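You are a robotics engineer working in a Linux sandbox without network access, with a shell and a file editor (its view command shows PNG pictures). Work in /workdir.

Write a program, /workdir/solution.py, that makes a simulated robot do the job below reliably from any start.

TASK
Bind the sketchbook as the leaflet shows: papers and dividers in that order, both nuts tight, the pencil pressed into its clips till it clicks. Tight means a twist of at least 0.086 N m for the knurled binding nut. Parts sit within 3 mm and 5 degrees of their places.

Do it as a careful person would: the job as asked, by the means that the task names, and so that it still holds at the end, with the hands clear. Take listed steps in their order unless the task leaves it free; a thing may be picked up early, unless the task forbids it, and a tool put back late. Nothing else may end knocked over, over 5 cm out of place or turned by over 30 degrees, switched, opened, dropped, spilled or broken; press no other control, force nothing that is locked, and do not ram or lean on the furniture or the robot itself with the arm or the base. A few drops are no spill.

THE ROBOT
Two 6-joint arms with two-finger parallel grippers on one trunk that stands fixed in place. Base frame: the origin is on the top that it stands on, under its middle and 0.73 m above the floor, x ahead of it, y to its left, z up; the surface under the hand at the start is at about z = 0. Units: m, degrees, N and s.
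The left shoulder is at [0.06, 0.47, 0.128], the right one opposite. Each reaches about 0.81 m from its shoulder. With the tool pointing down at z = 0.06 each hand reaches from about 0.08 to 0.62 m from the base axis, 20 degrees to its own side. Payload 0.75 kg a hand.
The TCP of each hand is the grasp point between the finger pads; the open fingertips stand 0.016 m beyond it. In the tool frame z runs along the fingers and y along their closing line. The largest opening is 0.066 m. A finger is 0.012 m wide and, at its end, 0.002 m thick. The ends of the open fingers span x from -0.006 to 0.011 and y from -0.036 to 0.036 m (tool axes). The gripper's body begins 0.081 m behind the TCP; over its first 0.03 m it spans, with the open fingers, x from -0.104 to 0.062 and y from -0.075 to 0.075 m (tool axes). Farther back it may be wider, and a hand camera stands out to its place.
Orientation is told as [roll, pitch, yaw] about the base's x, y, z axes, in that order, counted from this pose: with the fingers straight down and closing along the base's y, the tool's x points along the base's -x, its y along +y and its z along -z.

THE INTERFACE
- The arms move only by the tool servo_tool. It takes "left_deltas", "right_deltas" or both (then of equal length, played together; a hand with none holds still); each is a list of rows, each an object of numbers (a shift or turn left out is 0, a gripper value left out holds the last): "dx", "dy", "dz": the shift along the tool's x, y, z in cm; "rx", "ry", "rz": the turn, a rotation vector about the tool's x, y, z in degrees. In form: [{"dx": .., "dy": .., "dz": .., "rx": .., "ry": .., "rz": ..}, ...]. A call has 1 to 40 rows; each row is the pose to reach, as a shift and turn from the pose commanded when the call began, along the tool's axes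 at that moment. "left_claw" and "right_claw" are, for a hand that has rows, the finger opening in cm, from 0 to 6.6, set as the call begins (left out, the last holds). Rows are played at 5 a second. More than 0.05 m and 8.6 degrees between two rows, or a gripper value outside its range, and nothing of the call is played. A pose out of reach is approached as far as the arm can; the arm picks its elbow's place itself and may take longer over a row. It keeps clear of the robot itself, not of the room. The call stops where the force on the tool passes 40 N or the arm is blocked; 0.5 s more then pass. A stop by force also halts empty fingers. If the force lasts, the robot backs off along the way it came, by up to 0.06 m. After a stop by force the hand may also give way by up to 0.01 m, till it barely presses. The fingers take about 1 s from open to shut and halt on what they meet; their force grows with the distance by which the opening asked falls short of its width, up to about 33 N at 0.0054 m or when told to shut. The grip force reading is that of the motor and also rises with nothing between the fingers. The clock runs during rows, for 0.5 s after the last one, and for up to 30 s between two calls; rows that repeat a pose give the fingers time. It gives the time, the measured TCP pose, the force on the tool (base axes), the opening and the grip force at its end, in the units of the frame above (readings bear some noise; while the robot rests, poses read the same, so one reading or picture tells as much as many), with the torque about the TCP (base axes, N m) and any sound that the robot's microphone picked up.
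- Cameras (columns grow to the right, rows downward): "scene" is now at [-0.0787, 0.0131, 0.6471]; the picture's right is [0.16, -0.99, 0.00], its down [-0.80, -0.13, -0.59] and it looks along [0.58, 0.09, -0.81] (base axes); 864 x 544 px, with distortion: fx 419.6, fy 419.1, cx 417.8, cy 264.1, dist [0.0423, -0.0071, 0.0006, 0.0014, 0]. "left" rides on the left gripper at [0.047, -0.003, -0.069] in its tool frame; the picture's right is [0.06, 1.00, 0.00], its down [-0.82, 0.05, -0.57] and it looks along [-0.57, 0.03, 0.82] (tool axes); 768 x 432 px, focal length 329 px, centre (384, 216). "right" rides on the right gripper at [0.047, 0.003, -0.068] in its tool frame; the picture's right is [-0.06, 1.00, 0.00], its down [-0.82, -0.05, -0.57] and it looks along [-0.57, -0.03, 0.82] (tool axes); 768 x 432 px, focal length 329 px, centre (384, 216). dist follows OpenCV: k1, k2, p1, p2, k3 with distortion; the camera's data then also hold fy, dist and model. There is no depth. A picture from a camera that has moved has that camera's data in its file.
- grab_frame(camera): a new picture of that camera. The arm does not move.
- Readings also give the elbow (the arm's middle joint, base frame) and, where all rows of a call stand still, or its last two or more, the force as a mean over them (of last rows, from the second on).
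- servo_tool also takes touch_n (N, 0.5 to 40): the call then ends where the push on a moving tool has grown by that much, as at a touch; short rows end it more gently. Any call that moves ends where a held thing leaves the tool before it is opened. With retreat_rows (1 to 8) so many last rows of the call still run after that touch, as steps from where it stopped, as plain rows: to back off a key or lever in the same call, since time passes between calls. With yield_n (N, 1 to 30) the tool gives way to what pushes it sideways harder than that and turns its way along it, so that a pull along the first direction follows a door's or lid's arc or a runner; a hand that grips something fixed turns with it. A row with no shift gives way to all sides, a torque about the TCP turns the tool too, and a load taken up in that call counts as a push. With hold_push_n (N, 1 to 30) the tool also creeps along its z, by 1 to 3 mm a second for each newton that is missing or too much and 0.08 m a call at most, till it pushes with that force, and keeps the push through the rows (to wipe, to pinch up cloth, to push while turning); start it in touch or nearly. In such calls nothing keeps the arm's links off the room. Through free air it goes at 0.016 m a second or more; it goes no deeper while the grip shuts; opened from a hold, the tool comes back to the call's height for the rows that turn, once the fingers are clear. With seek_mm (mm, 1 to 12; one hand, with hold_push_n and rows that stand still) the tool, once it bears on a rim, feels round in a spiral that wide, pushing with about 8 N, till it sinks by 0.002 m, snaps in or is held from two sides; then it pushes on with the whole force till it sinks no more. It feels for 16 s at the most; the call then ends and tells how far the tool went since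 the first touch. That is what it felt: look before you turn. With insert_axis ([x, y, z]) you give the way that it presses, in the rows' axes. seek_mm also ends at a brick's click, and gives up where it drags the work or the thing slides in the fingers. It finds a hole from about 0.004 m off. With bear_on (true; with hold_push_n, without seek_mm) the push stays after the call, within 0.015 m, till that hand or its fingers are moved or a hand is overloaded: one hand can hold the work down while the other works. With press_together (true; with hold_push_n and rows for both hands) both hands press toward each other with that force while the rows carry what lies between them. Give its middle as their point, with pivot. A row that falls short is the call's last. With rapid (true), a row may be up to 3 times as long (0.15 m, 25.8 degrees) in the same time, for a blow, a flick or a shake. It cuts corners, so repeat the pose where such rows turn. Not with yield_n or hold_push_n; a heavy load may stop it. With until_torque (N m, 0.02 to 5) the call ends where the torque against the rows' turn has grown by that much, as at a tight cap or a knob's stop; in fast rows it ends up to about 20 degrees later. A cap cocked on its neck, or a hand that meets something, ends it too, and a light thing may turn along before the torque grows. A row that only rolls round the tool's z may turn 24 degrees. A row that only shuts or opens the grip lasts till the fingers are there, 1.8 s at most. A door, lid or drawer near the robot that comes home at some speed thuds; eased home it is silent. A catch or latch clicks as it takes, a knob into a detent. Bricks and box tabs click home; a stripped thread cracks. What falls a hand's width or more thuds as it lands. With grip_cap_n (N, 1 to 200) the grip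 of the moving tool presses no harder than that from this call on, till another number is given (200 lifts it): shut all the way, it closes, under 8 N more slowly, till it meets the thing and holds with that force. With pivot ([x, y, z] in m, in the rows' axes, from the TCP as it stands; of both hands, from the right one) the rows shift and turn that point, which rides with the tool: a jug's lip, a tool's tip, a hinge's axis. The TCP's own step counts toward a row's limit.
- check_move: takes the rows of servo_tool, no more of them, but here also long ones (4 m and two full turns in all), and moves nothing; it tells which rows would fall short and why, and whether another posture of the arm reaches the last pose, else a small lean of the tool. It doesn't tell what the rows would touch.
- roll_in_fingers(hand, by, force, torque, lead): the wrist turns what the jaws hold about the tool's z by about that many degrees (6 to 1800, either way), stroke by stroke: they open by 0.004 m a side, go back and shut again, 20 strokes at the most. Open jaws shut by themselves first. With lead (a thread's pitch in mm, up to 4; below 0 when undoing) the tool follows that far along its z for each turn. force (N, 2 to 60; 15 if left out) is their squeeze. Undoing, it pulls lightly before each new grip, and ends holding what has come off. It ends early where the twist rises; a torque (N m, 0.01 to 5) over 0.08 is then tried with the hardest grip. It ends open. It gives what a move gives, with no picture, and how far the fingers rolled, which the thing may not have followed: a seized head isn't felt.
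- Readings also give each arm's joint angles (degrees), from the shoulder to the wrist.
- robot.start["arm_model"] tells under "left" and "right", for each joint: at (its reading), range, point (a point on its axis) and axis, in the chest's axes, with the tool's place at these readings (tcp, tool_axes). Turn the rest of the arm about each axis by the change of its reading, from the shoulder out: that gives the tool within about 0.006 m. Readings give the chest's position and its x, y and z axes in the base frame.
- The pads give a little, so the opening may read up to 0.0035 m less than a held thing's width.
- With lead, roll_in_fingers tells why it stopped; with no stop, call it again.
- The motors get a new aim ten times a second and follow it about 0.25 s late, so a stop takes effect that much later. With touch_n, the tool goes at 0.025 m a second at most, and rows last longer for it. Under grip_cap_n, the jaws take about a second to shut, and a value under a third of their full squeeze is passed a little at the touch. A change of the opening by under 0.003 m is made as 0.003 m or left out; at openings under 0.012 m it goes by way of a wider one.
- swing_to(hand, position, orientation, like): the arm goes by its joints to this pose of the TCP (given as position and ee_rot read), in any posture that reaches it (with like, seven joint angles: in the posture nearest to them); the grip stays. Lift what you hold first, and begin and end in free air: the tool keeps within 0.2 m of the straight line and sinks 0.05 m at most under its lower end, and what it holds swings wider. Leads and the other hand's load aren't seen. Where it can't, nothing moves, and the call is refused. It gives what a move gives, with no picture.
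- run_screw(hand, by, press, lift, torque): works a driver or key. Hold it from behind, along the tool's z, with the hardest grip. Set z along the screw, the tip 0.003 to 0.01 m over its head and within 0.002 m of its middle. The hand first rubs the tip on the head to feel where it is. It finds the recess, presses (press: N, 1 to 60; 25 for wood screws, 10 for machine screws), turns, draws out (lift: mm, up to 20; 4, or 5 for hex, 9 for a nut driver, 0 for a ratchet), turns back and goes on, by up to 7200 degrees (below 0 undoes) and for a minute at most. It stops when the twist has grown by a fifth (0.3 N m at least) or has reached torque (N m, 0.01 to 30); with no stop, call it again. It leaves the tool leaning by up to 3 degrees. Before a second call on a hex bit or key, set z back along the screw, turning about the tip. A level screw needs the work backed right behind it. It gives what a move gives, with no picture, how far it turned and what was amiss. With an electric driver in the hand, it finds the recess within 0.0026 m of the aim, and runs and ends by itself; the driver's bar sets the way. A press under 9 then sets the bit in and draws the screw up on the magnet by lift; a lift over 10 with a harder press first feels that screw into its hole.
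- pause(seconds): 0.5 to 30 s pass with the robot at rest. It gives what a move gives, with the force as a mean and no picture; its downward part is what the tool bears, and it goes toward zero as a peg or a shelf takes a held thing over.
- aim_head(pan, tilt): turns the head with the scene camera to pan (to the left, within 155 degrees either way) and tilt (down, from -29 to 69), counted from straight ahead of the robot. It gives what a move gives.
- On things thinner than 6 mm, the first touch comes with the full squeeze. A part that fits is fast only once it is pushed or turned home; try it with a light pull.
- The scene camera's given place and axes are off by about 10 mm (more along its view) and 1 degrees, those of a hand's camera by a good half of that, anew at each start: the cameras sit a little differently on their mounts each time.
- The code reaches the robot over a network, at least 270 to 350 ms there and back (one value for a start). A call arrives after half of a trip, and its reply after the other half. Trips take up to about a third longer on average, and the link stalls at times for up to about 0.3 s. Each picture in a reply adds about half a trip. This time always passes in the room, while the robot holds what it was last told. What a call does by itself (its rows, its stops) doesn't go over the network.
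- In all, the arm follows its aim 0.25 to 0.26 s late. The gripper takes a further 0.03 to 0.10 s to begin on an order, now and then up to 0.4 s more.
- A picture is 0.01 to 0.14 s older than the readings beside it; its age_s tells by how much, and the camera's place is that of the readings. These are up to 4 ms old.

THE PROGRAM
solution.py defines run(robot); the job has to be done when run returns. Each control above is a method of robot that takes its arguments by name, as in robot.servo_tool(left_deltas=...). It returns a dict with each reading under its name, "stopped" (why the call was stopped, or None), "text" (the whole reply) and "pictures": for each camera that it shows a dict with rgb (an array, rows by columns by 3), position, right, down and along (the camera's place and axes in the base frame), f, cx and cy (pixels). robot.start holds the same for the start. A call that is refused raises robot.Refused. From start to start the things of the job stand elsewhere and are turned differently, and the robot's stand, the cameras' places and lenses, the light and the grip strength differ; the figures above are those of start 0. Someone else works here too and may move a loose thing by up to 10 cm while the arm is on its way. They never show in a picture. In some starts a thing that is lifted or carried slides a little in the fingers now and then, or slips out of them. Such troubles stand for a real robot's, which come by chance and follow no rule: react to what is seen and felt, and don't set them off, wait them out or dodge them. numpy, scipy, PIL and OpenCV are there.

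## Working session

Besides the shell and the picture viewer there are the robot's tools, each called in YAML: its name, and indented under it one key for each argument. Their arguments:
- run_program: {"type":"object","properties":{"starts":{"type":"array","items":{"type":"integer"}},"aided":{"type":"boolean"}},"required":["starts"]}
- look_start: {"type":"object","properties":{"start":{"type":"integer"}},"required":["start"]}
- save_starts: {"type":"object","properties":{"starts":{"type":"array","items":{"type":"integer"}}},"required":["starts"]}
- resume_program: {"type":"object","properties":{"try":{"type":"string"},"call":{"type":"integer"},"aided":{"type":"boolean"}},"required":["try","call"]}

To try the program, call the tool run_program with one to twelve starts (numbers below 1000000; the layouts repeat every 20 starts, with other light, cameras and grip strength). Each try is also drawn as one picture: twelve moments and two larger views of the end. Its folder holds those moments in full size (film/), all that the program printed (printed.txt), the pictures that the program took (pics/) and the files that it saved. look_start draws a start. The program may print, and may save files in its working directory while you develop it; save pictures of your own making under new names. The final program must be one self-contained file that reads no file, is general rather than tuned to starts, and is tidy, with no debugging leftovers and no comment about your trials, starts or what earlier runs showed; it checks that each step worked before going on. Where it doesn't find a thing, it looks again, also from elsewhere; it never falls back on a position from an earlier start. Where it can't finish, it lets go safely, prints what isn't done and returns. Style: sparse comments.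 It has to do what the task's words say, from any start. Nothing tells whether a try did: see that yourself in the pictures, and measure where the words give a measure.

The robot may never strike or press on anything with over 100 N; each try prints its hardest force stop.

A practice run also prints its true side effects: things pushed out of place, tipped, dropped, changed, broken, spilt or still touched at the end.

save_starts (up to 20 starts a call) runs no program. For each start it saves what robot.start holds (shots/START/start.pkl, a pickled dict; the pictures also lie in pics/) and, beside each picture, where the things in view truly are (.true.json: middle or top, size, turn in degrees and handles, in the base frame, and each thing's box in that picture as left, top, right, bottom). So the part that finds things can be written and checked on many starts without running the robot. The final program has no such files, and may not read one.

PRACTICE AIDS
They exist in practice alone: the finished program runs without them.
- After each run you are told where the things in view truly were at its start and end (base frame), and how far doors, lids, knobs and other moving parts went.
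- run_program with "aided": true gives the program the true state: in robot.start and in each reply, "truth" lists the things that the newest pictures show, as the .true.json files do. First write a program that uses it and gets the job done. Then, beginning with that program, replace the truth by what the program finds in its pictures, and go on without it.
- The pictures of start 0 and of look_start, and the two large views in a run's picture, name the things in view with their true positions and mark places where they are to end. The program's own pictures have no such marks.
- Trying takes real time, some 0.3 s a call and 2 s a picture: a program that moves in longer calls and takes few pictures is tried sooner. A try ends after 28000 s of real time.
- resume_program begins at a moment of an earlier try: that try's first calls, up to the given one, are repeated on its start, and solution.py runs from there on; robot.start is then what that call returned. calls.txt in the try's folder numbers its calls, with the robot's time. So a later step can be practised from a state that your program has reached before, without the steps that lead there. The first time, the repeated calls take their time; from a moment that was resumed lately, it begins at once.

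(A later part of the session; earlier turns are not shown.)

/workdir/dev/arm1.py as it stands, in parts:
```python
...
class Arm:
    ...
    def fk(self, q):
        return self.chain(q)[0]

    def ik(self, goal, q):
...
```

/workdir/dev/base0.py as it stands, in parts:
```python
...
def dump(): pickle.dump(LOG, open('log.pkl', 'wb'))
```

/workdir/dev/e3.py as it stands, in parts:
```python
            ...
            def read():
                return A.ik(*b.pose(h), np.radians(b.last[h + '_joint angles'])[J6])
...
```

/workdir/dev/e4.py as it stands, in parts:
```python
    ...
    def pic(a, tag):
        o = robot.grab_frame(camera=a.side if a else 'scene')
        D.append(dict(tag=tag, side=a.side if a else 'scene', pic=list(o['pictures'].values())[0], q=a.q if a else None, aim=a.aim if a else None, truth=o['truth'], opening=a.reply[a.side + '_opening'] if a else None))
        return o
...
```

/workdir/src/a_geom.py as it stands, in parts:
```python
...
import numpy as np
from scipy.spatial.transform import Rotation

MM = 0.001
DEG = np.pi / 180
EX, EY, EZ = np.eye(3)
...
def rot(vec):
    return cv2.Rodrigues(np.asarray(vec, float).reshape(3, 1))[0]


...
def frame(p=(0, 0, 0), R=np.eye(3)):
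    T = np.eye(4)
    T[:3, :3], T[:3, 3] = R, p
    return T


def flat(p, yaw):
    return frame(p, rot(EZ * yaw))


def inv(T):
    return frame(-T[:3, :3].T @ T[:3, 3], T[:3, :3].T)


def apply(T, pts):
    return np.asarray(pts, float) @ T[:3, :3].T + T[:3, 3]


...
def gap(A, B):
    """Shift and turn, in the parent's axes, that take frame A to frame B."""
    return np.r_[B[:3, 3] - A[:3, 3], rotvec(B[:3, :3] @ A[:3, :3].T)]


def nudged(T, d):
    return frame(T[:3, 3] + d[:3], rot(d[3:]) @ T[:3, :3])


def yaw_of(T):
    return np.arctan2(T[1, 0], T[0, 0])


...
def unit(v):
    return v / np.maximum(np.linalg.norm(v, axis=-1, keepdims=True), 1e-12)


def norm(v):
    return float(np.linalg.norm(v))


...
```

View /workdir/v/a.png

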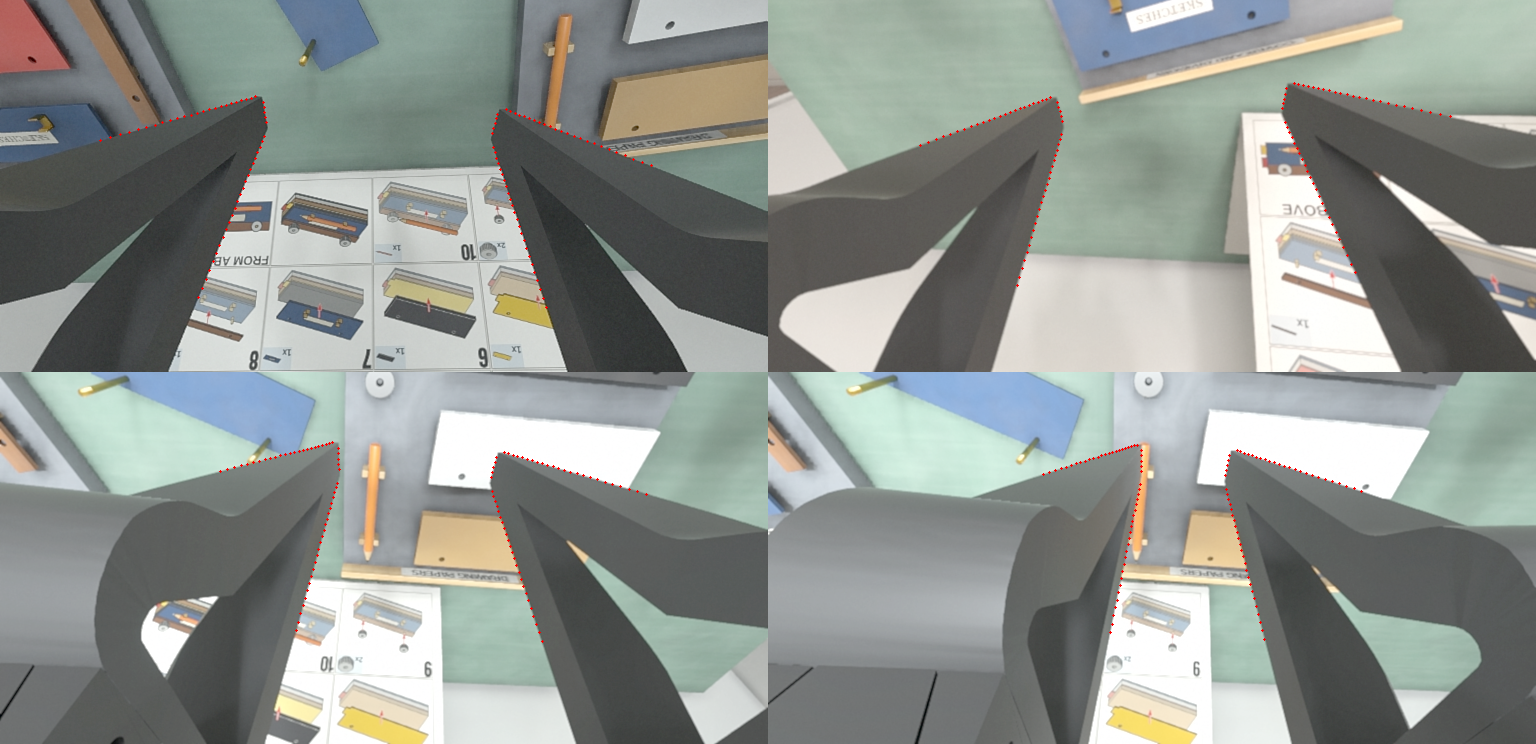

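```bash
cd /workdir; python3 - <<'EOF'
import cv2,numpy as np
def crop(f,u,v,r=40,s=5):
    im=cv2.imread(f); im=cv2.copyMakeBorder(im,r,r,r,r,0)[v:v+2*r,u:u+2*r]
    return cv2.resize(im,(380,380),interpolation=cv2.INTER_CUBIC)
d='runs/002_start0/'
c=[crop(d+'p_back7c.png',228,295),crop(d+'p_back7c.png',505,275),crop(d+'p_back7.png',368,295),crop(d+'p_white7.png',432,262,25),
crop(d+'p_front7b.png',135,185,35),crop(d+'p_front7.png',440,218,35),crop(d+'p_nut5.png',409,222,45),crop(d+'p_pen7.png',72,153,55),
crop('shots/8/pics/000_scene.png',418,307,12),crop('shots/15/pics/000_scene.png',337,233,12),crop('shots/15/pics/000_scene.png',294,308,12),crop('shots/10/pics/000_scene.png',337,260,12)]
cv2.imwrite('v/a.png',np.vstack([np.hstack(c[i:i+4]) for i in (0,4,8)]))
EOF
```

```text
(no output)
```

View /workdir/v/a.png

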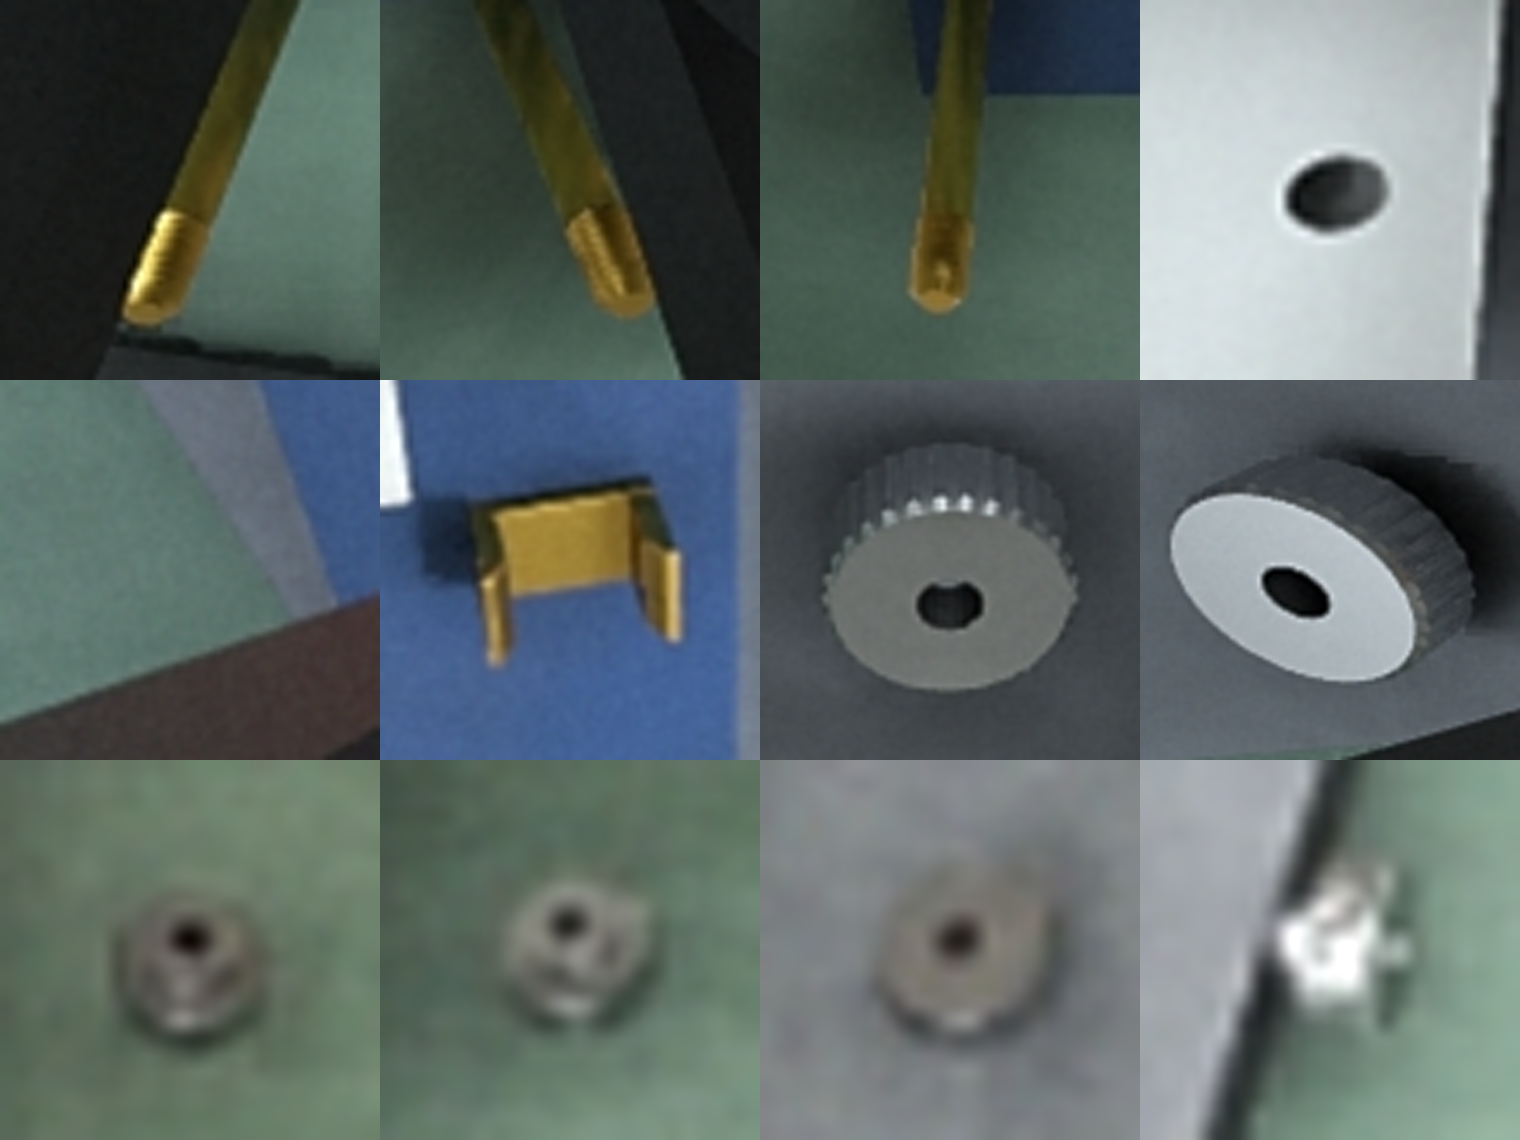

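```bash
cd /workdir; cat > dev/col.py <<'EOF'
import pickle,glob,json,cv2,numpy as np
np.set_printoptions(precision=2,suppress=True,linewidth=200)
def lab(rgb):
    l=np.log(rgb.astype('f4')+6); return np.stack([l[...,0]-l[...,1],l[...,2]-l[...,1],l.mean(-1)],-1)
S={}
for i in range(20):
    st=pickle.load(open(f'shots/{i}/start.pkl','rb'))
    for c in ('scene','left','right'):
        L=lab(cv2.GaussianBlur(st['pictures'][c]['rgb'],(0,0),0.8)); 
        g=(L[...,0]<-0.08)&(L[...,1]<-0.02)&(L[...,2]>3.8)&(L[...,0]<L[...,1]); tb=np.median(L[g],0); S.setdefault(('table',c=='scene'),[]).append(tb)
        for t in json.load(open(f'shots/{i}/pics/000_{c}.true.json'))['things']:
            l,tp,r,b=t['box']; H,W=L.shape[:2]
            if c!='scene' and (b>150 or tp<2 or l<2 or r>W-3): continue
            if 'leaf' in t['name'] or 'nut' in t['name']: continue
            u,v=(l+r)//2,(tp+b)//2
            if 'front' in t['name']: u=int(l+0.17*(r-l))
            if 'board' in t['name']: u=int(l+0.8*(r-l)) if 'paper' in t['name'] else int(l+0.2*(r-l)); v=int(tp+0.85*(b-tp))
            S.setdefault((t['name'],c=='scene'),[]).append(L[v,u]-tb)
for k,v in sorted(S.items()):
    v=np.array(v); print(k,len(v),np.median(v,0),np.percentile(v,10,axis=0),np.percentile(v,90,axis=0))
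EOF
python3 dev/col.py; python3 - <<'EOF'
import pickle,glob
exec(open('/workdir/src/a_geom.py').read()); exec(open('/workdir/dev/arm1.py').read())
np.set_printoptions(precision=4,suppress=True,linewidth=200)
class R_: pass
def campose(p): return frame(p['position'],Rotation.from_matrix(np.c_[p['right'],p['down'],p['along']]).as_matrix())
for f in sorted(glob.glob('/workdir/runs/005_*/data.pkl'))[1:3]:
    d=pickle.load(open(f,'rb')); r=R_(); r.start=d['start']
    for s in('left','right'):
        a=Arm(r,s); M=np.array([inv(a.fk(x['q']))@campose(x['pic']) for x in d['D'] if x['side']==s])
        print(s,M[:,:3,3].mean(0),M[:,:3,3].std(0),M[:,:3,0].mean(0),M[:,:3,2].mean(0),M[:,:3,2].std(0))
EOF
```

```text
left [ 0.0464 -0.0028 -0.0686] [0.0003 0.0007 0.0006] [ 0.0612  0.9981 -0.0001] [-0.5739  0.0353  0.8182] [0.001  0.0012 0.0007]
right [ 0.0469  0.0029 -0.0692] [0.0003 0.0003 0.0004] [-0.0583  0.9983 -0.0005] [-0.5743 -0.0331  0.818 ] [0.001  0.0014 0.0007]
left [ 0.0468 -0.0025 -0.0687] [0.0003 0.0004 0.0003] [0.06   0.9982 0.0013] [-0.5745  0.0335  0.8178] [0.0011 0.0011 0.0007]
right [ 0.047   0.0028 -0.0689] [0.0003 0.0003 0.0004] [-0.0596  0.9982 -0.001 ] [-0.573  -0.0334  0.8189] [0.0013 0.001  0.0009]Traceback (most recent call last):
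  File "/workdir/dev/col.py", line 12, in <module>
    l,tp,r,b=t['box']; H,W=L.shape[:2]
             ~^^^^^^^
KeyError: 'box'
```

```bash
cd /workdir; sed -i "s/            l,tp,r,b=t\['box'\]/            if 'box' not in t: continue\n            l,tp,r,b=t['box']/" dev/col.py; python3 dev/col.py
```

```text
('back cover', False) 2 [-0.1   0.45 -0.18] [-0.11  0.45 -0.23] [-0.08  0.45 -0.14]
('back cover', True) 20 [-0.11  0.46 -0.25] [-0.12  0.44 -0.28] [-0.09  0.47 -0.2 ]
('black paper block', True) 20 [ 0.19  0.13 -0.85] [ 0.17  0.1  -0.98] [ 0.21  0.14 -0.72]
('brown paper block', True) 20 [ 0.44 -0.34  0.05] [ 0.42 -0.35 -0.04] [ 0.47 -0.32  0.11]
('cover parts board', True) 20 [0.16 0.14 0.07] [ 0.01  0.   -0.07] [0.17 0.15 0.14]
('front cover', False) 4 [-0.04  0.43 -0.15] [-0.05  0.41 -0.18] [-0.04  0.45 -0.1 ]
('front cover', True) 20 [-0.09  0.45 -0.37] [-0.11  0.43 -0.67] [-0.08  0.46 -0.27]
('orange pocket pencil', True) 20 [ 0.69 -0.47 -0.05] [ 0.61 -0.57 -0.17] [ 0.71 -0.44  0.04]
('paper parts board', True) 20 [ 0.16  0.14 -0.04] [ 0.01  0.02 -0.3 ] [0.18 0.16 0.11]
('red divider card', False) 2 [ 1.1   0.02 -0.09] [ 1.1   0.01 -0.09] [ 1.11  0.02 -0.09]
('red divider card', True) 20 [ 1.14  0.01 -0.2 ] [ 1.11 -0.01 -0.25] [ 1.18  0.02 -0.14]
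('table', False) 40 [-0.19 -0.11  4.86] [-0.24 -0.14  4.7 ] [-0.15 -0.08  4.95]
('table', True) 20 [-0.19 -0.12  4.86] [-0.23 -0.15  4.73] [-0.16 -0.07  4.98]
('white paper block', False) 3 [0.2  0.1  0.63] [0.19 0.09 0.5 ] [0.2  0.1  0.64]
('white paper block', True) 20 [0.19 0.1  0.53] [0.18 0.09 0.48] [0.2  0.11 0.61]
('yellow divider card', True) 20 [ 0.35 -1.02  0.18] [ 0.25 -1.09  0.12] [ 0.38 -0.8   0.21]
```

```bash
cd /workdir; cat > src/b_view.py <<'EOF'

# Colours are log(R/G), log(B/G) and log brightness, with the table top as the reference.
TABLE = np.array([-0.19, -0.11, 0.0])
HUES = {'blue': (-0.28, 0.35), 'brown': (0.26, -0.46), 'orange': (0.52, -0.60), 'red': (0.93, -0.10),
        'yellow': (0.17, -1.10), 'walnut': (0.36, -0.28), 'brass': (0.14, -0.85), 'table': (-0.19, -0.11)}


def sample(img, uv):
    shape = uv.shape[:-1]
    uv = uv.astype(np.float32).reshape(shape[0], -1, 2)
    out = cv2.remap(img, uv, None, cv2.INTER_LINEAR, borderMode=cv2.BORDER_REPLICATE)
    return out.reshape(shape + img.shape[2:])


def step(x, width):
    return 0.5 + 0.5 * np.tanh(x / width)


def given_pose(pic):
    return frame(pic['position'], Rotation.from_matrix(np.c_[pic['right'], pic['down'], pic['along']]).as_matrix())


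class View:
    """A picture with the camera's pose and a mask of the pixels that nothing of the robot hides."""

    def __init__(self, pic, pose):
        self.rgb = pic['rgb'].astype(np.float32)
        self.pose = pose
        self.focal = np.array([pic['f'], pic.get('fy', pic['f'])])
        self.centre = np.array([pic['cx'], pic['cy']]) - 0.5
        self.dist = np.array(pic.get('dist', np.zeros(5)), float)
        self.free = np.zeros(self.rgb.shape[:2], np.float32)
        self.free[3:-3, 3:-3] = 1
        log = np.log(cv2.GaussianBlur(self.rgb, (0, 0), 1.0) + 6)
        tone = np.dstack([log[..., 0] - log[..., 1], log[..., 2] - log[..., 1], log.mean(2)])
        few = tone[::3, ::3].reshape(-1, 3)
        green = few[(few[:, 0] < -0.09) & (few[:, 1] < -0.02) & (few[:, 1] > -0.3) & (few[:, 2] > 3.9)]
        table = np.median(green, 0) if len(green) > 300 else TABLE + [0, 0, 4.8]
        self.tone = (tone - table + TABLE).astype(np.float32)
        self.maps = {}

    @property
    def eye(self):
        return self.pose[:3, 3]

    def pixel(self, pts):
        c = (np.asarray(pts, float) - self.eye) @ self.pose[:3, :3]
        xy = np.clip(c[..., :2] / np.maximum(c[..., 2:], 1e-3), -2.5, 2.5)
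        if self.dist.any():
            k1, k2, p1, p2, k3 = self.dist
            x, y = xy[..., 0], xy[..., 1]
            r2 = x * x + y * y
            near = np.minimum(r2, 2.5)
            k = 1 + near * (k1 + near * (k2 + near * k3))
            xy = np.stack([x * k + 2 * p1 * x * y + p2 * (r2 + 2 * x * x), y * k + p1 * (r2 + 2 * y * y) + 2 * p2 * x * y], -1)
        return xy * self.focal + self.centre

    def hide(self, pts, margin=3, flat=False):
        """Masks the convex hull of these points, or of these pixels if flat."""
        uv = pts if flat else self.pixel(pts)
        hull = cv2.convexHull(np.round(uv).astype(np.int32))
        cv2.fillConvexPoly(self.free, hull, 0)
        cv2.polylines(self.free, [hull], True, 0, 2 * margin + 1)

    def shows(self, pts):
        return sample(self.free, self.pixel(pts)) > 0.99

    def likeness(self, colour):
        if colour not in self.maps:
            a, b, light = self.tone.transpose(2, 0, 1)
            if colour in HUES:
                size = np.hypot(*HUES[colour])
                ca, cb = np.array(HUES[colour]) / size
                along, across = (a * ca + b * cb) / size, np.abs(a * cb - b * ca)
                like = step(along - 0.55, 0.12) * step(1.8 - along, 0.2) * step(0.06 + 0.11 * size - across, 0.035)
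            else:
                like = step(0.11 - np.hypot(a, b - 0.01), 0.03)
                if colour == 'white':
                    like = like * step(light - 0.2, 0.1)
                elif colour == 'black':
                    like = like * step(-0.62 - light, 0.12)
            self.maps[colour] = like.astype(np.float32)
        return self.maps[colour]

    def plan(self, img, middle, half, res):
        """The picture laid out on the level plane through middle: rows along y, columns along x."""
        xs, ys = (np.arange(-round(h / res), round(h / res) + 1) * res for h in half)
        grid = np.stack(np.broadcast_arrays(xs[None], ys[:, None], 0.0), -1) + middle
        uv = self.pixel(grid)
        return sample(img, uv), (sample(self.free, uv) > 0.99).astype(np.float32), grid

    def edges(self, img, uv, normal, reach, falling):
        """Offsets and strengths of the three clearest edges along each normal."""
        s = np.arange(-reach - 2.5, reach + 2.6, 0.5)
        at = uv[:, None] + s[None, :, None] * normal[:, None]
        side = (normal[:, ::-1] * [1, -1])[:, None]
        profile = sum(sample(img, at + t * side) for t in (-1.5, 0, 1.5)) / 3
        slope = gaussian_filter1d(profile, 1.7, axis=1, order=1, mode='nearest') * 2
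        slope = np.maximum(-slope, 0) if falling else np.linalg.norm(slope.reshape(*at.shape[:2], -1), axis=2)
        a, b, c = slope[:, 3:-5], slope[:, 4:-4], slope[:, 5:-3]
        peaks = np.where((b > a) & (b >= c) & (sample(self.free, at)[:, 4:-4] > 0.99), b, 0)
        offsets = s[4:-4] + 0.25 * (a - c) / np.minimum(a - 2 * b + c, -1e-9)
        best = np.argsort(-peaks, axis=1)[:, :3]
        return np.take_along_axis(offsets, best, 1), np.take_along_axis(peaks, best, 1)


def line(a, b, out, gauge=3 * MM):
    """Rows of point, tangent and outward direction along a straight edge."""
    a, b = np.array(a, float), np.array(b, float)
    n = max(2, int(norm(b - a) / gauge))
    t = (np.arange(n)[:, None] + 0.5) / n
    return np.hstack([a + t * (b - a), np.tile(np.r_[unit(b - a), out], (n, 1))])


def ring(centre, radius, n, start=0.0, sweep=2 * np.pi):
    t = start + (np.arange(n) + 0.5) / n * sweep
    out = np.c_[np.cos(t), np.sin(t), np.zeros(n)]
    return np.hstack([centre + radius * out, np.cross(EZ, out), out])


def rod(a, b, radius, eye, gauge=2 * MM):
    a, b = np.array(a, float), np.array(b, float)
    side = unit(np.cross(b - a, eye - a))
    return np.vstack([line(a + s * radius * side, b + s * radius * side, s * side, gauge) for s in (1, -1)])


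def prism(corners, low, high, eye, rims=True):
    """The outline of an upright prism, with the top rims of the walls that face the eye."""
    edges = []
    for a, b in zip(corners, np.roll(corners, -1, axis=0)):
        out = unit(np.array([b[1] - a[1], a[0] - b[0], 0]))
        facing = out[:2] @ (eye[:2] - a)
        wall = facing * (high - low) / max(norm(eye - [*(a + b) / 2, high]) ** 2, 1e-9)
        edges.append(line([*a, low if facing > 0 else high], [*b, low if facing > 0 else high], out))
        if rims and wall > 0.012:
            edges.append(line([*a, high], [*b, high], out))
    return np.vstack(edges)


class Fit:
    def __init__(self, pose, info, hits, seen):
        self.pose, self.info, self.hits, self.seen = pose, info, hits, seen
        self.share = hits / max(seen, 1)


def fit(view, shape, pose, spread, reaches, colour=None, prior=None):
    """Moves a thing's pose till its edges lie on those of the picture or of a colour's region.

    spread gives the standard deviations of the prior pose: three shifts and three turns in base axes.
    """
    prior = pose if prior is None else prior
    stiff = np.diag(1 / np.asarray(spread, float) ** 2)
    img, faint = (view.likeness(colour), 0.04) if colour else (view.rgb, 1.5)
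    info, hits, seen = np.zeros((6, 6)), 0, 0
    for reach in reaches:
        rows = shape(apply(inv(pose), view.eye))
        rows = rows[view.shows(apply(pose, rows[:, :3]))] if len(rows) else rows
        if len(rows) < 4:
            return Fit(pose, info, 0, 0)
        pts = apply(pose, rows[:, :3])
        uv = view.pixel(pts)
        normal = unit(view.pixel(pts + 1e-4 * rows[:, 3:6] @ pose[:3, :3].T) - uv)[:, ::-1] * [1, -1]
        outward = view.pixel(pts + 1e-4 * rows[:, 6:9] @ pose[:3, :3].T) - uv
        normal *= np.where((normal * outward).sum(1) < 0, -1, 1)[:, None]
        offsets, strength = view.edges(img, uv, normal, reach, colour is not None)
        clear = strength > np.maximum(faint, 0.2 * strength[:, :1])
        for scale in np.array([0.6, 0.4, 0.25, 0.2]) * reach:
            pts = apply(pose, rows[:, :3])
            now = view.pixel(pts)
            miss = offsets - ((now - uv) * normal).sum(1)[:, None]
            pick = np.argmax(np.where(clear, np.sqrt(strength) / (1 + (miss / scale) ** 2), -1), 1)[:, None]
            miss, found, power = (np.take_along_axis(x, pick, 1)[:, 0] for x in (miss, clear, strength))
            J = np.stack([((view.pixel(pts + 1e-5 * e) - now) * normal).sum(1) / 1e-5 for e in np.eye(3)], 1)
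            J = np.hstack([J, np.cross(pts - pose[:3, 3], J)])
            w = found * np.minimum(1, power / (3 * faint)) / (1 + (miss / scale) ** 2) ** 2 / max(0.7, reach / 4) ** 2
            info = J.T @ (J * w[:, None])
            pose = nudged(pose, np.linalg.solve(info + stiff, J.T @ (w * miss) + stiff @ gap(pose, prior)))
        hits, seen = int((found & (np.abs(miss) < max(0.9, reach / 4))).sum()), len(rows)
    return Fit(pose, info, hits, seen)


def spread(across, height, tilt, yaw):
    return np.array([across * MM, across * MM, height * MM, tilt * DEG, tilt * DEG, yaw * DEG])


def find_bar(view, colour, size, middle, half, yaws, res=1.5 * MM, allowed=None):
    """Best match of a coloured rectangle on a level plane: its score from 0 to 1 and its pose."""
    length, width = size
    pad = length / 2 + 10 * MM
    like, free, grid = view.plan(view.likeness(colour), middle, np.add(half, pad), res)
    n = int(pad / res)
    y, x = np.mgrid[-n:n + 1, -n:n + 1] * res
    best = (0.0, flat(middle, yaws[0]))
    for yaw in yaws:
        u, v = x * np.cos(yaw) + y * np.sin(yaw), y * np.cos(yaw) - x * np.sin(yaw)
        beyond = np.maximum(np.abs(u) - length / 2, np.abs(v) - width / 2)
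        score = 1
        for band, value in (((beyond < 0) & (beyond > -9 * MM), like), ((beyond > MM) & (beyond < 8 * MM), 1 - like)):
            band = band.astype(np.float32) / band.sum()
            shown = cv2.matchTemplate(free, band, cv2.TM_CCORR)
            score = score * cv2.matchTemplate(value * free, band, cv2.TM_CCORR) / np.maximum(shown, 0.45)
        places = grid[n:-n, n:-n]
        if allowed:
            score = score * allowed(places)
        k = np.unravel_index(np.argmax(score), score.shape)
        if score[k] > best[0]:
            best = (float(score[k]), flat(places[k], yaw))
    return best

EOF
sed -i 's/^from scipy.spatial.transform import Rotation/from scipy.ndimage import gaussian_filter1d\nfrom scipy.spatial.transform import Rotation/' src/a_geom.py
cat > dev/lib.py <<'EOF'
import pickle,glob,sys,time,os
for f in ['a_geom','b_view']: exec(open(f'/workdir/src/{f}.py').read())
np.set_printoptions(precision=2,suppress=True,linewidth=200)
class R_: pass
def draw(view,items,gamma=0.75,scale=1):
    im=(np.clip(view.rgb[:,:,::-1]/255.,0,1)**gamma*255).astype(np.uint8).copy()
    im[view.free<0.5]//=2
    im=cv2.resize(im,None,fx=scale,fy=scale,interpolation=cv2.INTER_CUBIC)
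    for shape,T in items:
        r=shape(apply(inv(T),view.eye)); uv=(view.pixel(apply(T,r[:,:3]))+0.5)*scale-0.5
        for u in uv: cv2.circle(im,tuple(np.round(u*4).astype(int)),4,(255,0,255),-1,cv2.LINE_AA,2)
    return im
def mont(ims,nc,out='/workdir/v/a.png',sc=1):
    ims=list(ims)
    while len(ims)%nc: ims.append(ims[0]*0)
    m=np.vstack([np.hstack(ims[i:i+nc]) for i in range(0,len(ims),nc)])
    cv2.imwrite(out,cv2.resize(m,None,fx=sc,fy=sc,interpolation=cv2.INTER_AREA))
EOF
cat > dev/t1.py <<'EOF'
exec(open('/workdir/dev/lib.py').read()); exec(open('/workdir/dev/arm1.py').read())
MO=pickle.load(open('/workdir/dev/mounts.pkl','rb'))
FING=np.array([[0.0086,0.0004,0.0174],[-0.0012,-0.0001,0.016],[0.0156,0.0181,-0.02],[-0.0183,0.0047,-0.03]])
def nominal(s):
    g=1 if s=='left' else -1
    al=unit(np.array([-0.5738,0.034*g,0.8183])); r=unit(np.array([0.0597*g,0.9982,0])); r=unit(r-al*(r@al))
    return frame([0.0468,-0.0029*g,-0.069],np.c_[r,np.cross(al,r),al])
def mask(v,tool,w):
    for sg in(1,-1):
        A,B,C,D=v.pixel(apply(tool,(FING+[0,w/2,0])*[1,sg,1]))
        v.hide(np.array([A,B,A+(C-A)*8,B+(D-B)*8]),flat=True)
RECT=lambda l,w: np.array([[-l/2,-w/2],[l/2,-w/2],[l/2,w/2],[-l/2,w/2]])
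P={'white paper block':('white',.008,.056),'brown paper block':('brown',.008,.056),'black paper block':('black',.008,.056),'red divider card':('red',.002,.056),'yellow divider card':('yellow',.002,.056),'front cover':('blue',.003,.056),'back cover':('blue',.003,.056),'walnut spine strip':('walnut',.004,.016)}
out=[];ims=[]
for i in (1,2,4,9):
    d=pickle.load(open(f'/workdir/runs/005_start{i}/data.pkl','rb')); r=R_(); r.start=d['start']; A={s:Arm(r,s) for s in('left','right')}
    TR={t['name']:t for t in d['D'][0]['truth']}
    for x in d['D']:
        if x['tag'] not in P: continue
        s=x['side']; col,th,w=P[x['tag']]; t=TR[x['tag']]
        tool=given_pose(x['pic'])@inv(nominal(s)); m=MO[i,s]; M=mount0=inv(A[s].home)@given_pose(d['start']['pictures'][s])@frame(m[:3],rot(m[3:]))
        v=View(x['pic'],tool@M); mask(v,tool,0.066)
        T0=flat([*t['centre'][:2],t['foot_top_z'][0]+th],t['yaw']*DEG)
        if 'divider' in x['tag']: T0=T0@frame([-0.004,0,0])
        t0=time.time()
        sc,T=find_bar(v,col,(0.16,w),T0[:3,3],(0.03,0.03),yaw_of(T0)+np.arange(-9,10,3)*DEG)
        C=RECT(0.16,w)
        def outl(e,rims=False):
            r=prism(C,-th,0,e,rims)
            return r[r[:,0]<0.0799] if 'divider' in x['tag'] else r
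        sp=spread(10,10,4,4)
        f=fit(v,outl,T,sp,(20,12,6),col)
        f2=fit(v,lambda e:outl(e,True),f.pose,sp,(3.5,2.5,2.5),prior=T)
        g=gap(T0,f2.pose); sd=np.sqrt(np.diag(np.linalg.inv(f2.info+np.diag(sp**-2.))))
        if i==2 and len(ims)<40: print(i,s[0],x['tag'][:6],'%.2f %.2f %.2f'%(sc,f.share,f2.share),f2.seen,g[:3]*1e3,g[3:]/DEG,'sd',sd[:3]*1e3,sd[3:]/DEG,'%.2f'%(time.time()-t0))
        out.append(dict(start=i,side=s,tag=x['tag'],tool=tool,q=A[s].ik(tool,x['q']),aim=x['aim'],M=M,cam=v.pose,T=f2.pose,info=f2.info,T0=T0,share=f2.share,pic=x['pic']))
        if i==2: ims.append(draw(v,[(lambda e:outl(e,True),f2.pose)]))
pickle.dump(out,open('/workdir/dev/fits.pkl','wb'))
mont([ims[k] for k in (1,3,5,6,23,25,27,29,30)],3,sc=0.8)
EOF
python3 dev/t1.py | cut -c1-170
```

```text
Traceback (most recent call last):
  File "/workdir/dev/t1.py", line 26, in <module>
    sc,T=find_bar(v,col,(0.16,w),T0[:3,3],(0.03,0.03),yaw_of(T0)+np.arange(-9,10,3)*DEG)
         ~~~~~~~~^^^^^^^^^^^^^^^^^^^^^^^^^^^^^^^^^^^^^^^^^^^^^^^^^^^^^^^^^^^^^^^^^^^^^^^
  File "<string>", line 200, in find_bar
cv2.error: OpenCV(4.12.0) /io/opencv/modules/imgproc/src/templmatch.cpp:1168: error: (-215:Assertion failed) (depth == CV_8U || depth == CV_32F) && type == _templ.type() && _img.dims() <= 2 in function 'matchTemplate'
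```

View /workdir/v/a.png

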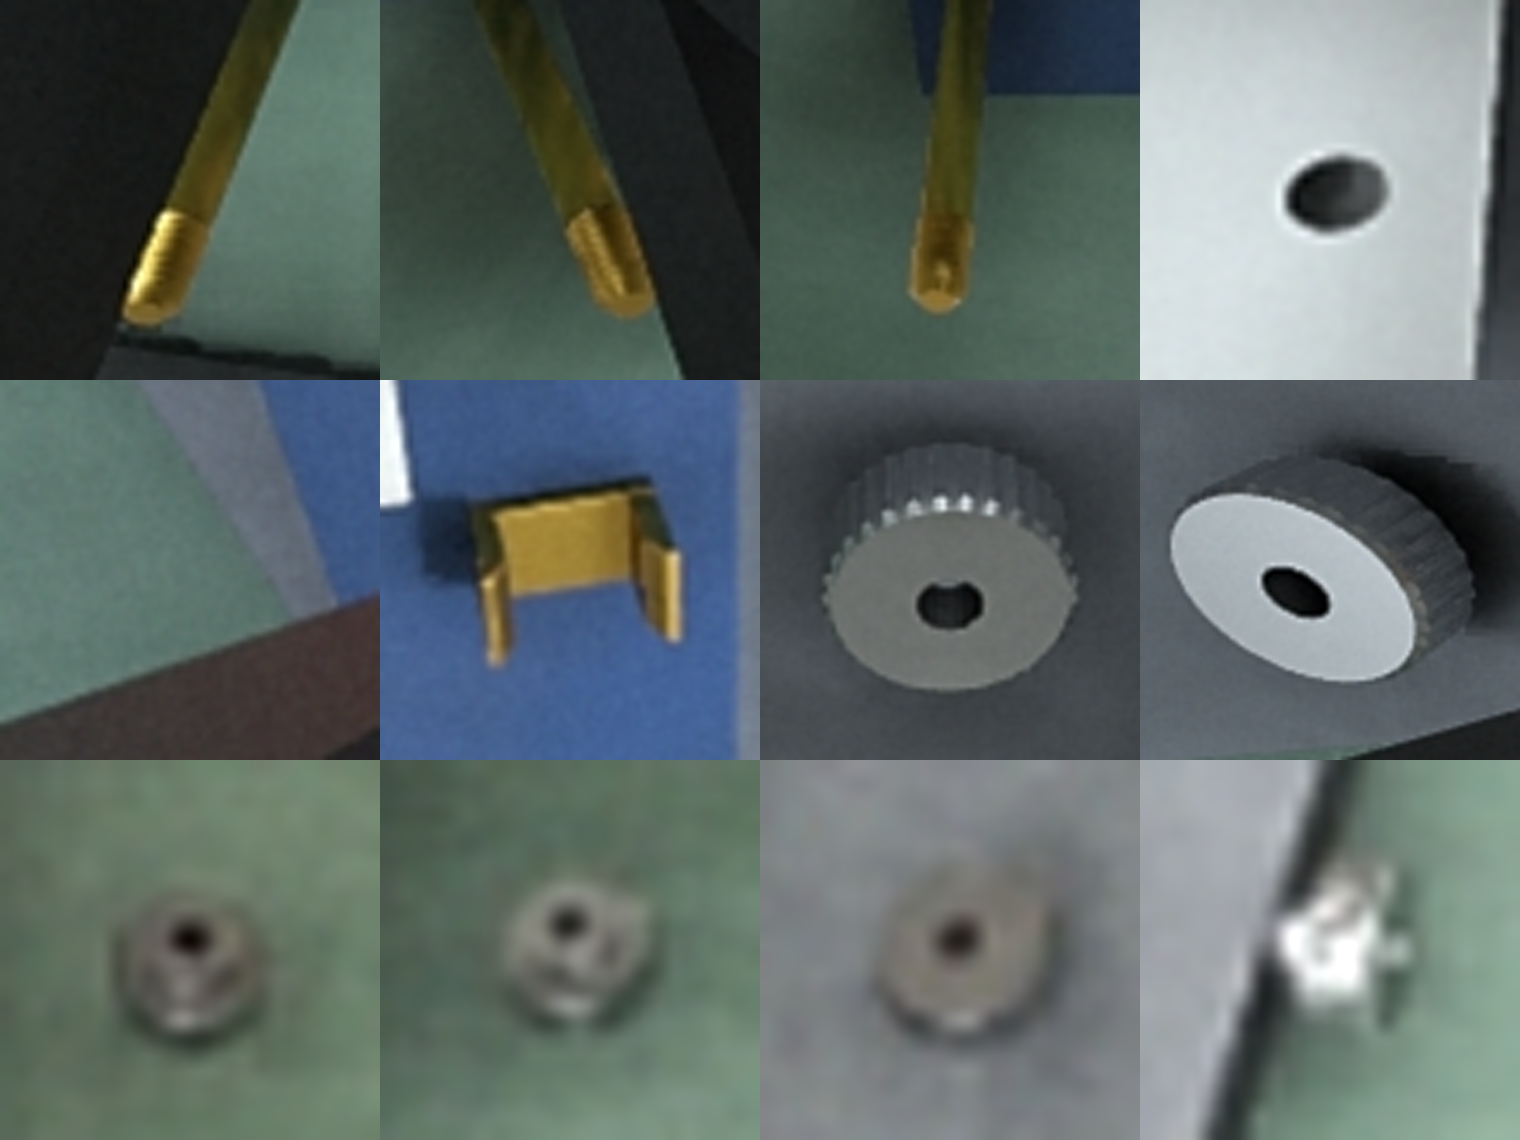

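```bash
cd /workdir; sed -i 's|band = band.astype(np.float32) / band.sum()|band = (band / band.sum()).astype(np.float32)|' src/b_view.py; python3 dev/t1.py | cut -c1-170
```

```text
2 l white  0.82 1.00 1.00 142 [-3.84 -7.98  3.13] [-3.02  1.84  0.84] sd [0.06 0.07 0.2 ] [0.17 0.6  0.06] 0.05
2 l white  0.82 1.00 1.00 113 [-2.6  -2.81  1.18] [-3.08  1.65  1.52] sd [0.05 0.37 0.11] [0.16 0.37 0.05] 0.05
2 l brown  0.86 0.99 1.00 142 [-2.66 -7.07  2.83] [-3.3   1.09  0.64] sd [0.06 0.07 0.18] [0.16 0.58 0.06] 0.05
2 l brown  0.93 1.00 1.00 113 [-1.56 -2.45  1.15] [-3.33  1.51  1.24] sd [0.05 0.36 0.11] [0.16 0.37 0.05] 0.05
2 l black  0.66 0.76 0.77 142 [-5.65 -8.14  8.81] [ 1.61  2.78 -0.02] sd [0.1  0.09 0.44] [0.3  0.54 0.08] 0.05
2 l black  0.65 0.78 0.78 115 [-2.51 -5.15  6.43] [2.1  2.85 0.35] sd [0.07 0.53 0.21] [0.24 0.36 0.07] 0.05
2 l back c 0.84 0.97 0.97 115 [-8.1  -0.81 -0.39] [-1.5   3.8  -0.63] sd [0.56 0.15 0.3 ] [0.59 0.36 0.07] 0.05
2 l back c 0.88 0.96 0.98 139 [-7.63 -0.61  0.32] [-1.8   3.37 -0.23] sd [0.13 0.11 0.26] [0.33 0.33 0.11] 0.05
2 l back c 0.84 0.97 0.96 114 [-7.95 -0.79 -0.43] [-1.48  3.84 -0.64] sd [0.57 0.15 0.3 ] [0.61 0.37 0.07] 0.05
2 l back c 0.92 0.99 0.97 121 [-6.41  0.79 -2.37] [-1.93  3.71 -0.77] sd [0.37 0.15 0.8 ] [0.88 0.25 0.13] 0.06
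2 l back c 0.87 0.98 0.96 103 [-8.51 -0.6  -0.53] [-1.66  2.43 -1.09] sd [0.58 0.15 0.36] [0.64 0.48 0.09] 0.05
2 l back c 0.84 0.97 0.96 114 [-7.77 -0.57 -0.47] [-1.55  4.11 -0.63] sd [0.58 0.15 0.31] [0.65 0.39 0.08] 0.05
2 l back c 0.83 0.95 0.95 127 [-7.42 -0.36 -1.74] [-1.3   4.21 -0.54] sd [0.12 0.08 0.21] [0.61 0.2  0.07] 0.06
2 l back c 0.84 0.97 0.97 115 [-7.73 -0.82 -0.5 ] [-1.55  3.77 -0.66] sd [0.55 0.14 0.29] [0.6  0.35 0.07] 0.06
2 l back c 0.85 0.94 0.98 111 [-8.06 -0.7  -0.27] [-1.58  3.81 -0.44] sd [0.54 0.15 0.27] [0.6  0.36 0.07] 0.06
2 l back c 0.84 0.97 1.00 113 [-8.01 -0.56 -0.29] [-1.69  4.05 -0.6 ] sd [0.58 0.15 0.3 ] [0.62 0.38 0.08] 0.06
2 l back c 0.86 0.98 0.98 116 [-7.96 -0.62 -1.92] [-1.68  2.58 -1.38] sd [0.67 0.18 0.45] [0.63 0.42 0.09] 0.06
2 l back c 0.84 0.97 0.98 113 [-8.48 -0.76 -0.72] [-1.34  3.54 -0.73] sd [0.65 0.16 0.33] [0.63 0.48 0.09] 0.06
2 l back c 0.86 0.98 1.00 114 [-8.49 -1.03 -2.23] [-1.59  2.77 -1.06] sd [0.59 0.14 0.34] [0.68 0.43 0.07] 0.05
2 l back c 0.84 0.97 0.98 114 [-7.47 -0.41 -0.57] [-1.54  4.1  -0.56] sd [0.57 0.15 0.29] [0.58 0.36 0.07] 0.05
2 l back c 0.85 0.97 0.97 115 [-6.81 -0.27 -0.34] [-1.52  3.93 -0.43] sd [0.54 0.14 0.26] [0.53 0.32 0.07] 0.06
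2 l back c 0.84 0.98 0.97 114 [-8.28 -0.51 -1.59] [-1.48  2.71 -0.88] sd [0.62 0.16 0.32] [0.62 0.4  0.08] 0.06
2 r red di 0.93 1.00 1.00 122 [ 1.64 -5.58 -1.18] [-1.81 -1.01  3.92] sd [0.06 0.58 0.28] [0.31 0.6  0.06] 0.06
2 r red di 0.92 1.00 1.00 113 [ 1.46 -2.8  -0.44] [-1.6  -1.02  4.29] sd [0.05 0.42 0.16] [0.17 0.39 0.05] 0.05
2 r yellow 0.87 1.00 1.00 122 [ 4.11 -5.53 -0.5 ] [-1.43 -1.3   3.94] sd [0.06 0.59 0.3 ] [0.31 0.61 0.06] 0.06
2 r yellow 0.90 1.00 1.00 114 [ 2.84 -2.87 -0.01] [-1.22 -1.22  4.37] sd [0.05 0.42 0.16] [0.17 0.39 0.05] 0.06
2 r front  0.92 0.99 0.99 125 [ 0.07 -5.08 -0.76] [-2.06 -0.84  3.81] sd [0.06 0.2  0.22] [0.18 0.57 0.06] 0.06
2 r front  0.89 1.00 1.00 111 [ 0.43 -2.46 -0.26] [-2.01 -0.74  4.09] sd [0.05 0.43 0.16] [0.19 0.39 0.05] 0.06
2 r walnut 0.89 1.00 0.99 116 [ 5.61 -0.92 -0.95] [-1.1  -2.6   3.91] sd [0.18 0.18 1.16] [2.26 0.86 0.17] 0.05
2 r walnut 0.89 1.00 1.00 101 [ 2.6  -0.85 -1.23] [-0.64 -2.49  4.24] sd [1.57 0.19 0.78] [2.2  0.63 0.13] 0.06
2 r back c 0.90 0.95 0.98 132 [ 4.91 -0.32  2.03] [-1.28 -1.46  3.29] sd [0.09 0.07 0.21] [0.61 0.29 0.05] 0.06
2 r back c 0.90 0.99 0.97 135 [ 3.34 -1.46  0.35] [-4.04 -2.28  3.38] sd [0.16 0.09 0.42] [0.49 0.23 0.11] 0.06
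2 r back c 0.90 0.94 0.98 132 [ 4.95 -0.36  2.45] [-1.27 -1.47  3.28] sd [0.09 0.07 0.21] [0.6  0.3  0.05] 0.06
2 r back c 0.93 0.98 0.98 121 [ 6.98 -1.04  2.73] [ 1.79 -0.71  3.02] sd [0.21 0.22 0.44] [0.37 0.45 0.17] 0.05
2 r back c 0.89 0.94 0.97 114 [ 4.89 -1.43  1.58] [-1.35 -1.55  3.23] sd [0.51 0.18 0.26] [0.69 0.39 0.07] 0.06
2 r back c 0.90 0.94 0.97 135 [ 4.94 -0.33  2.17] [-1.38 -1.51  3.25] sd [0.08 0.06 0.21] [0.58 0.29 0.05] 0.05
2 r back c 0.88 0.94 0.96 142 [4.86 0.69 2.7 ] [-1.16 -1.47  3.31] sd [0.08 0.06 0.23] [0.58 0.29 0.05] 0.05
2 r back c 0.90 0.94 0.98 130 [ 5.17 -0.39  2.15] [-1.23 -1.37  3.28] sd [0.1  0.07 0.21] [0.61 0.3  0.06] 0.05
2 r back c 0.92 0.91 0.98 121 [ 5.55 -0.43  2.63] [-1.14 -1.65  3.19] sd [0.61 0.18 0.35] [0.62 0.34 0.08] 0.05
2 r back c 0.90 0.94 0.97 132 [ 5.03 -0.32  2.1 ] [-1.19 -1.44  3.3 ] sd [0.09 0.07 0.21] [0.59 0.3  0.05] 0.05
```

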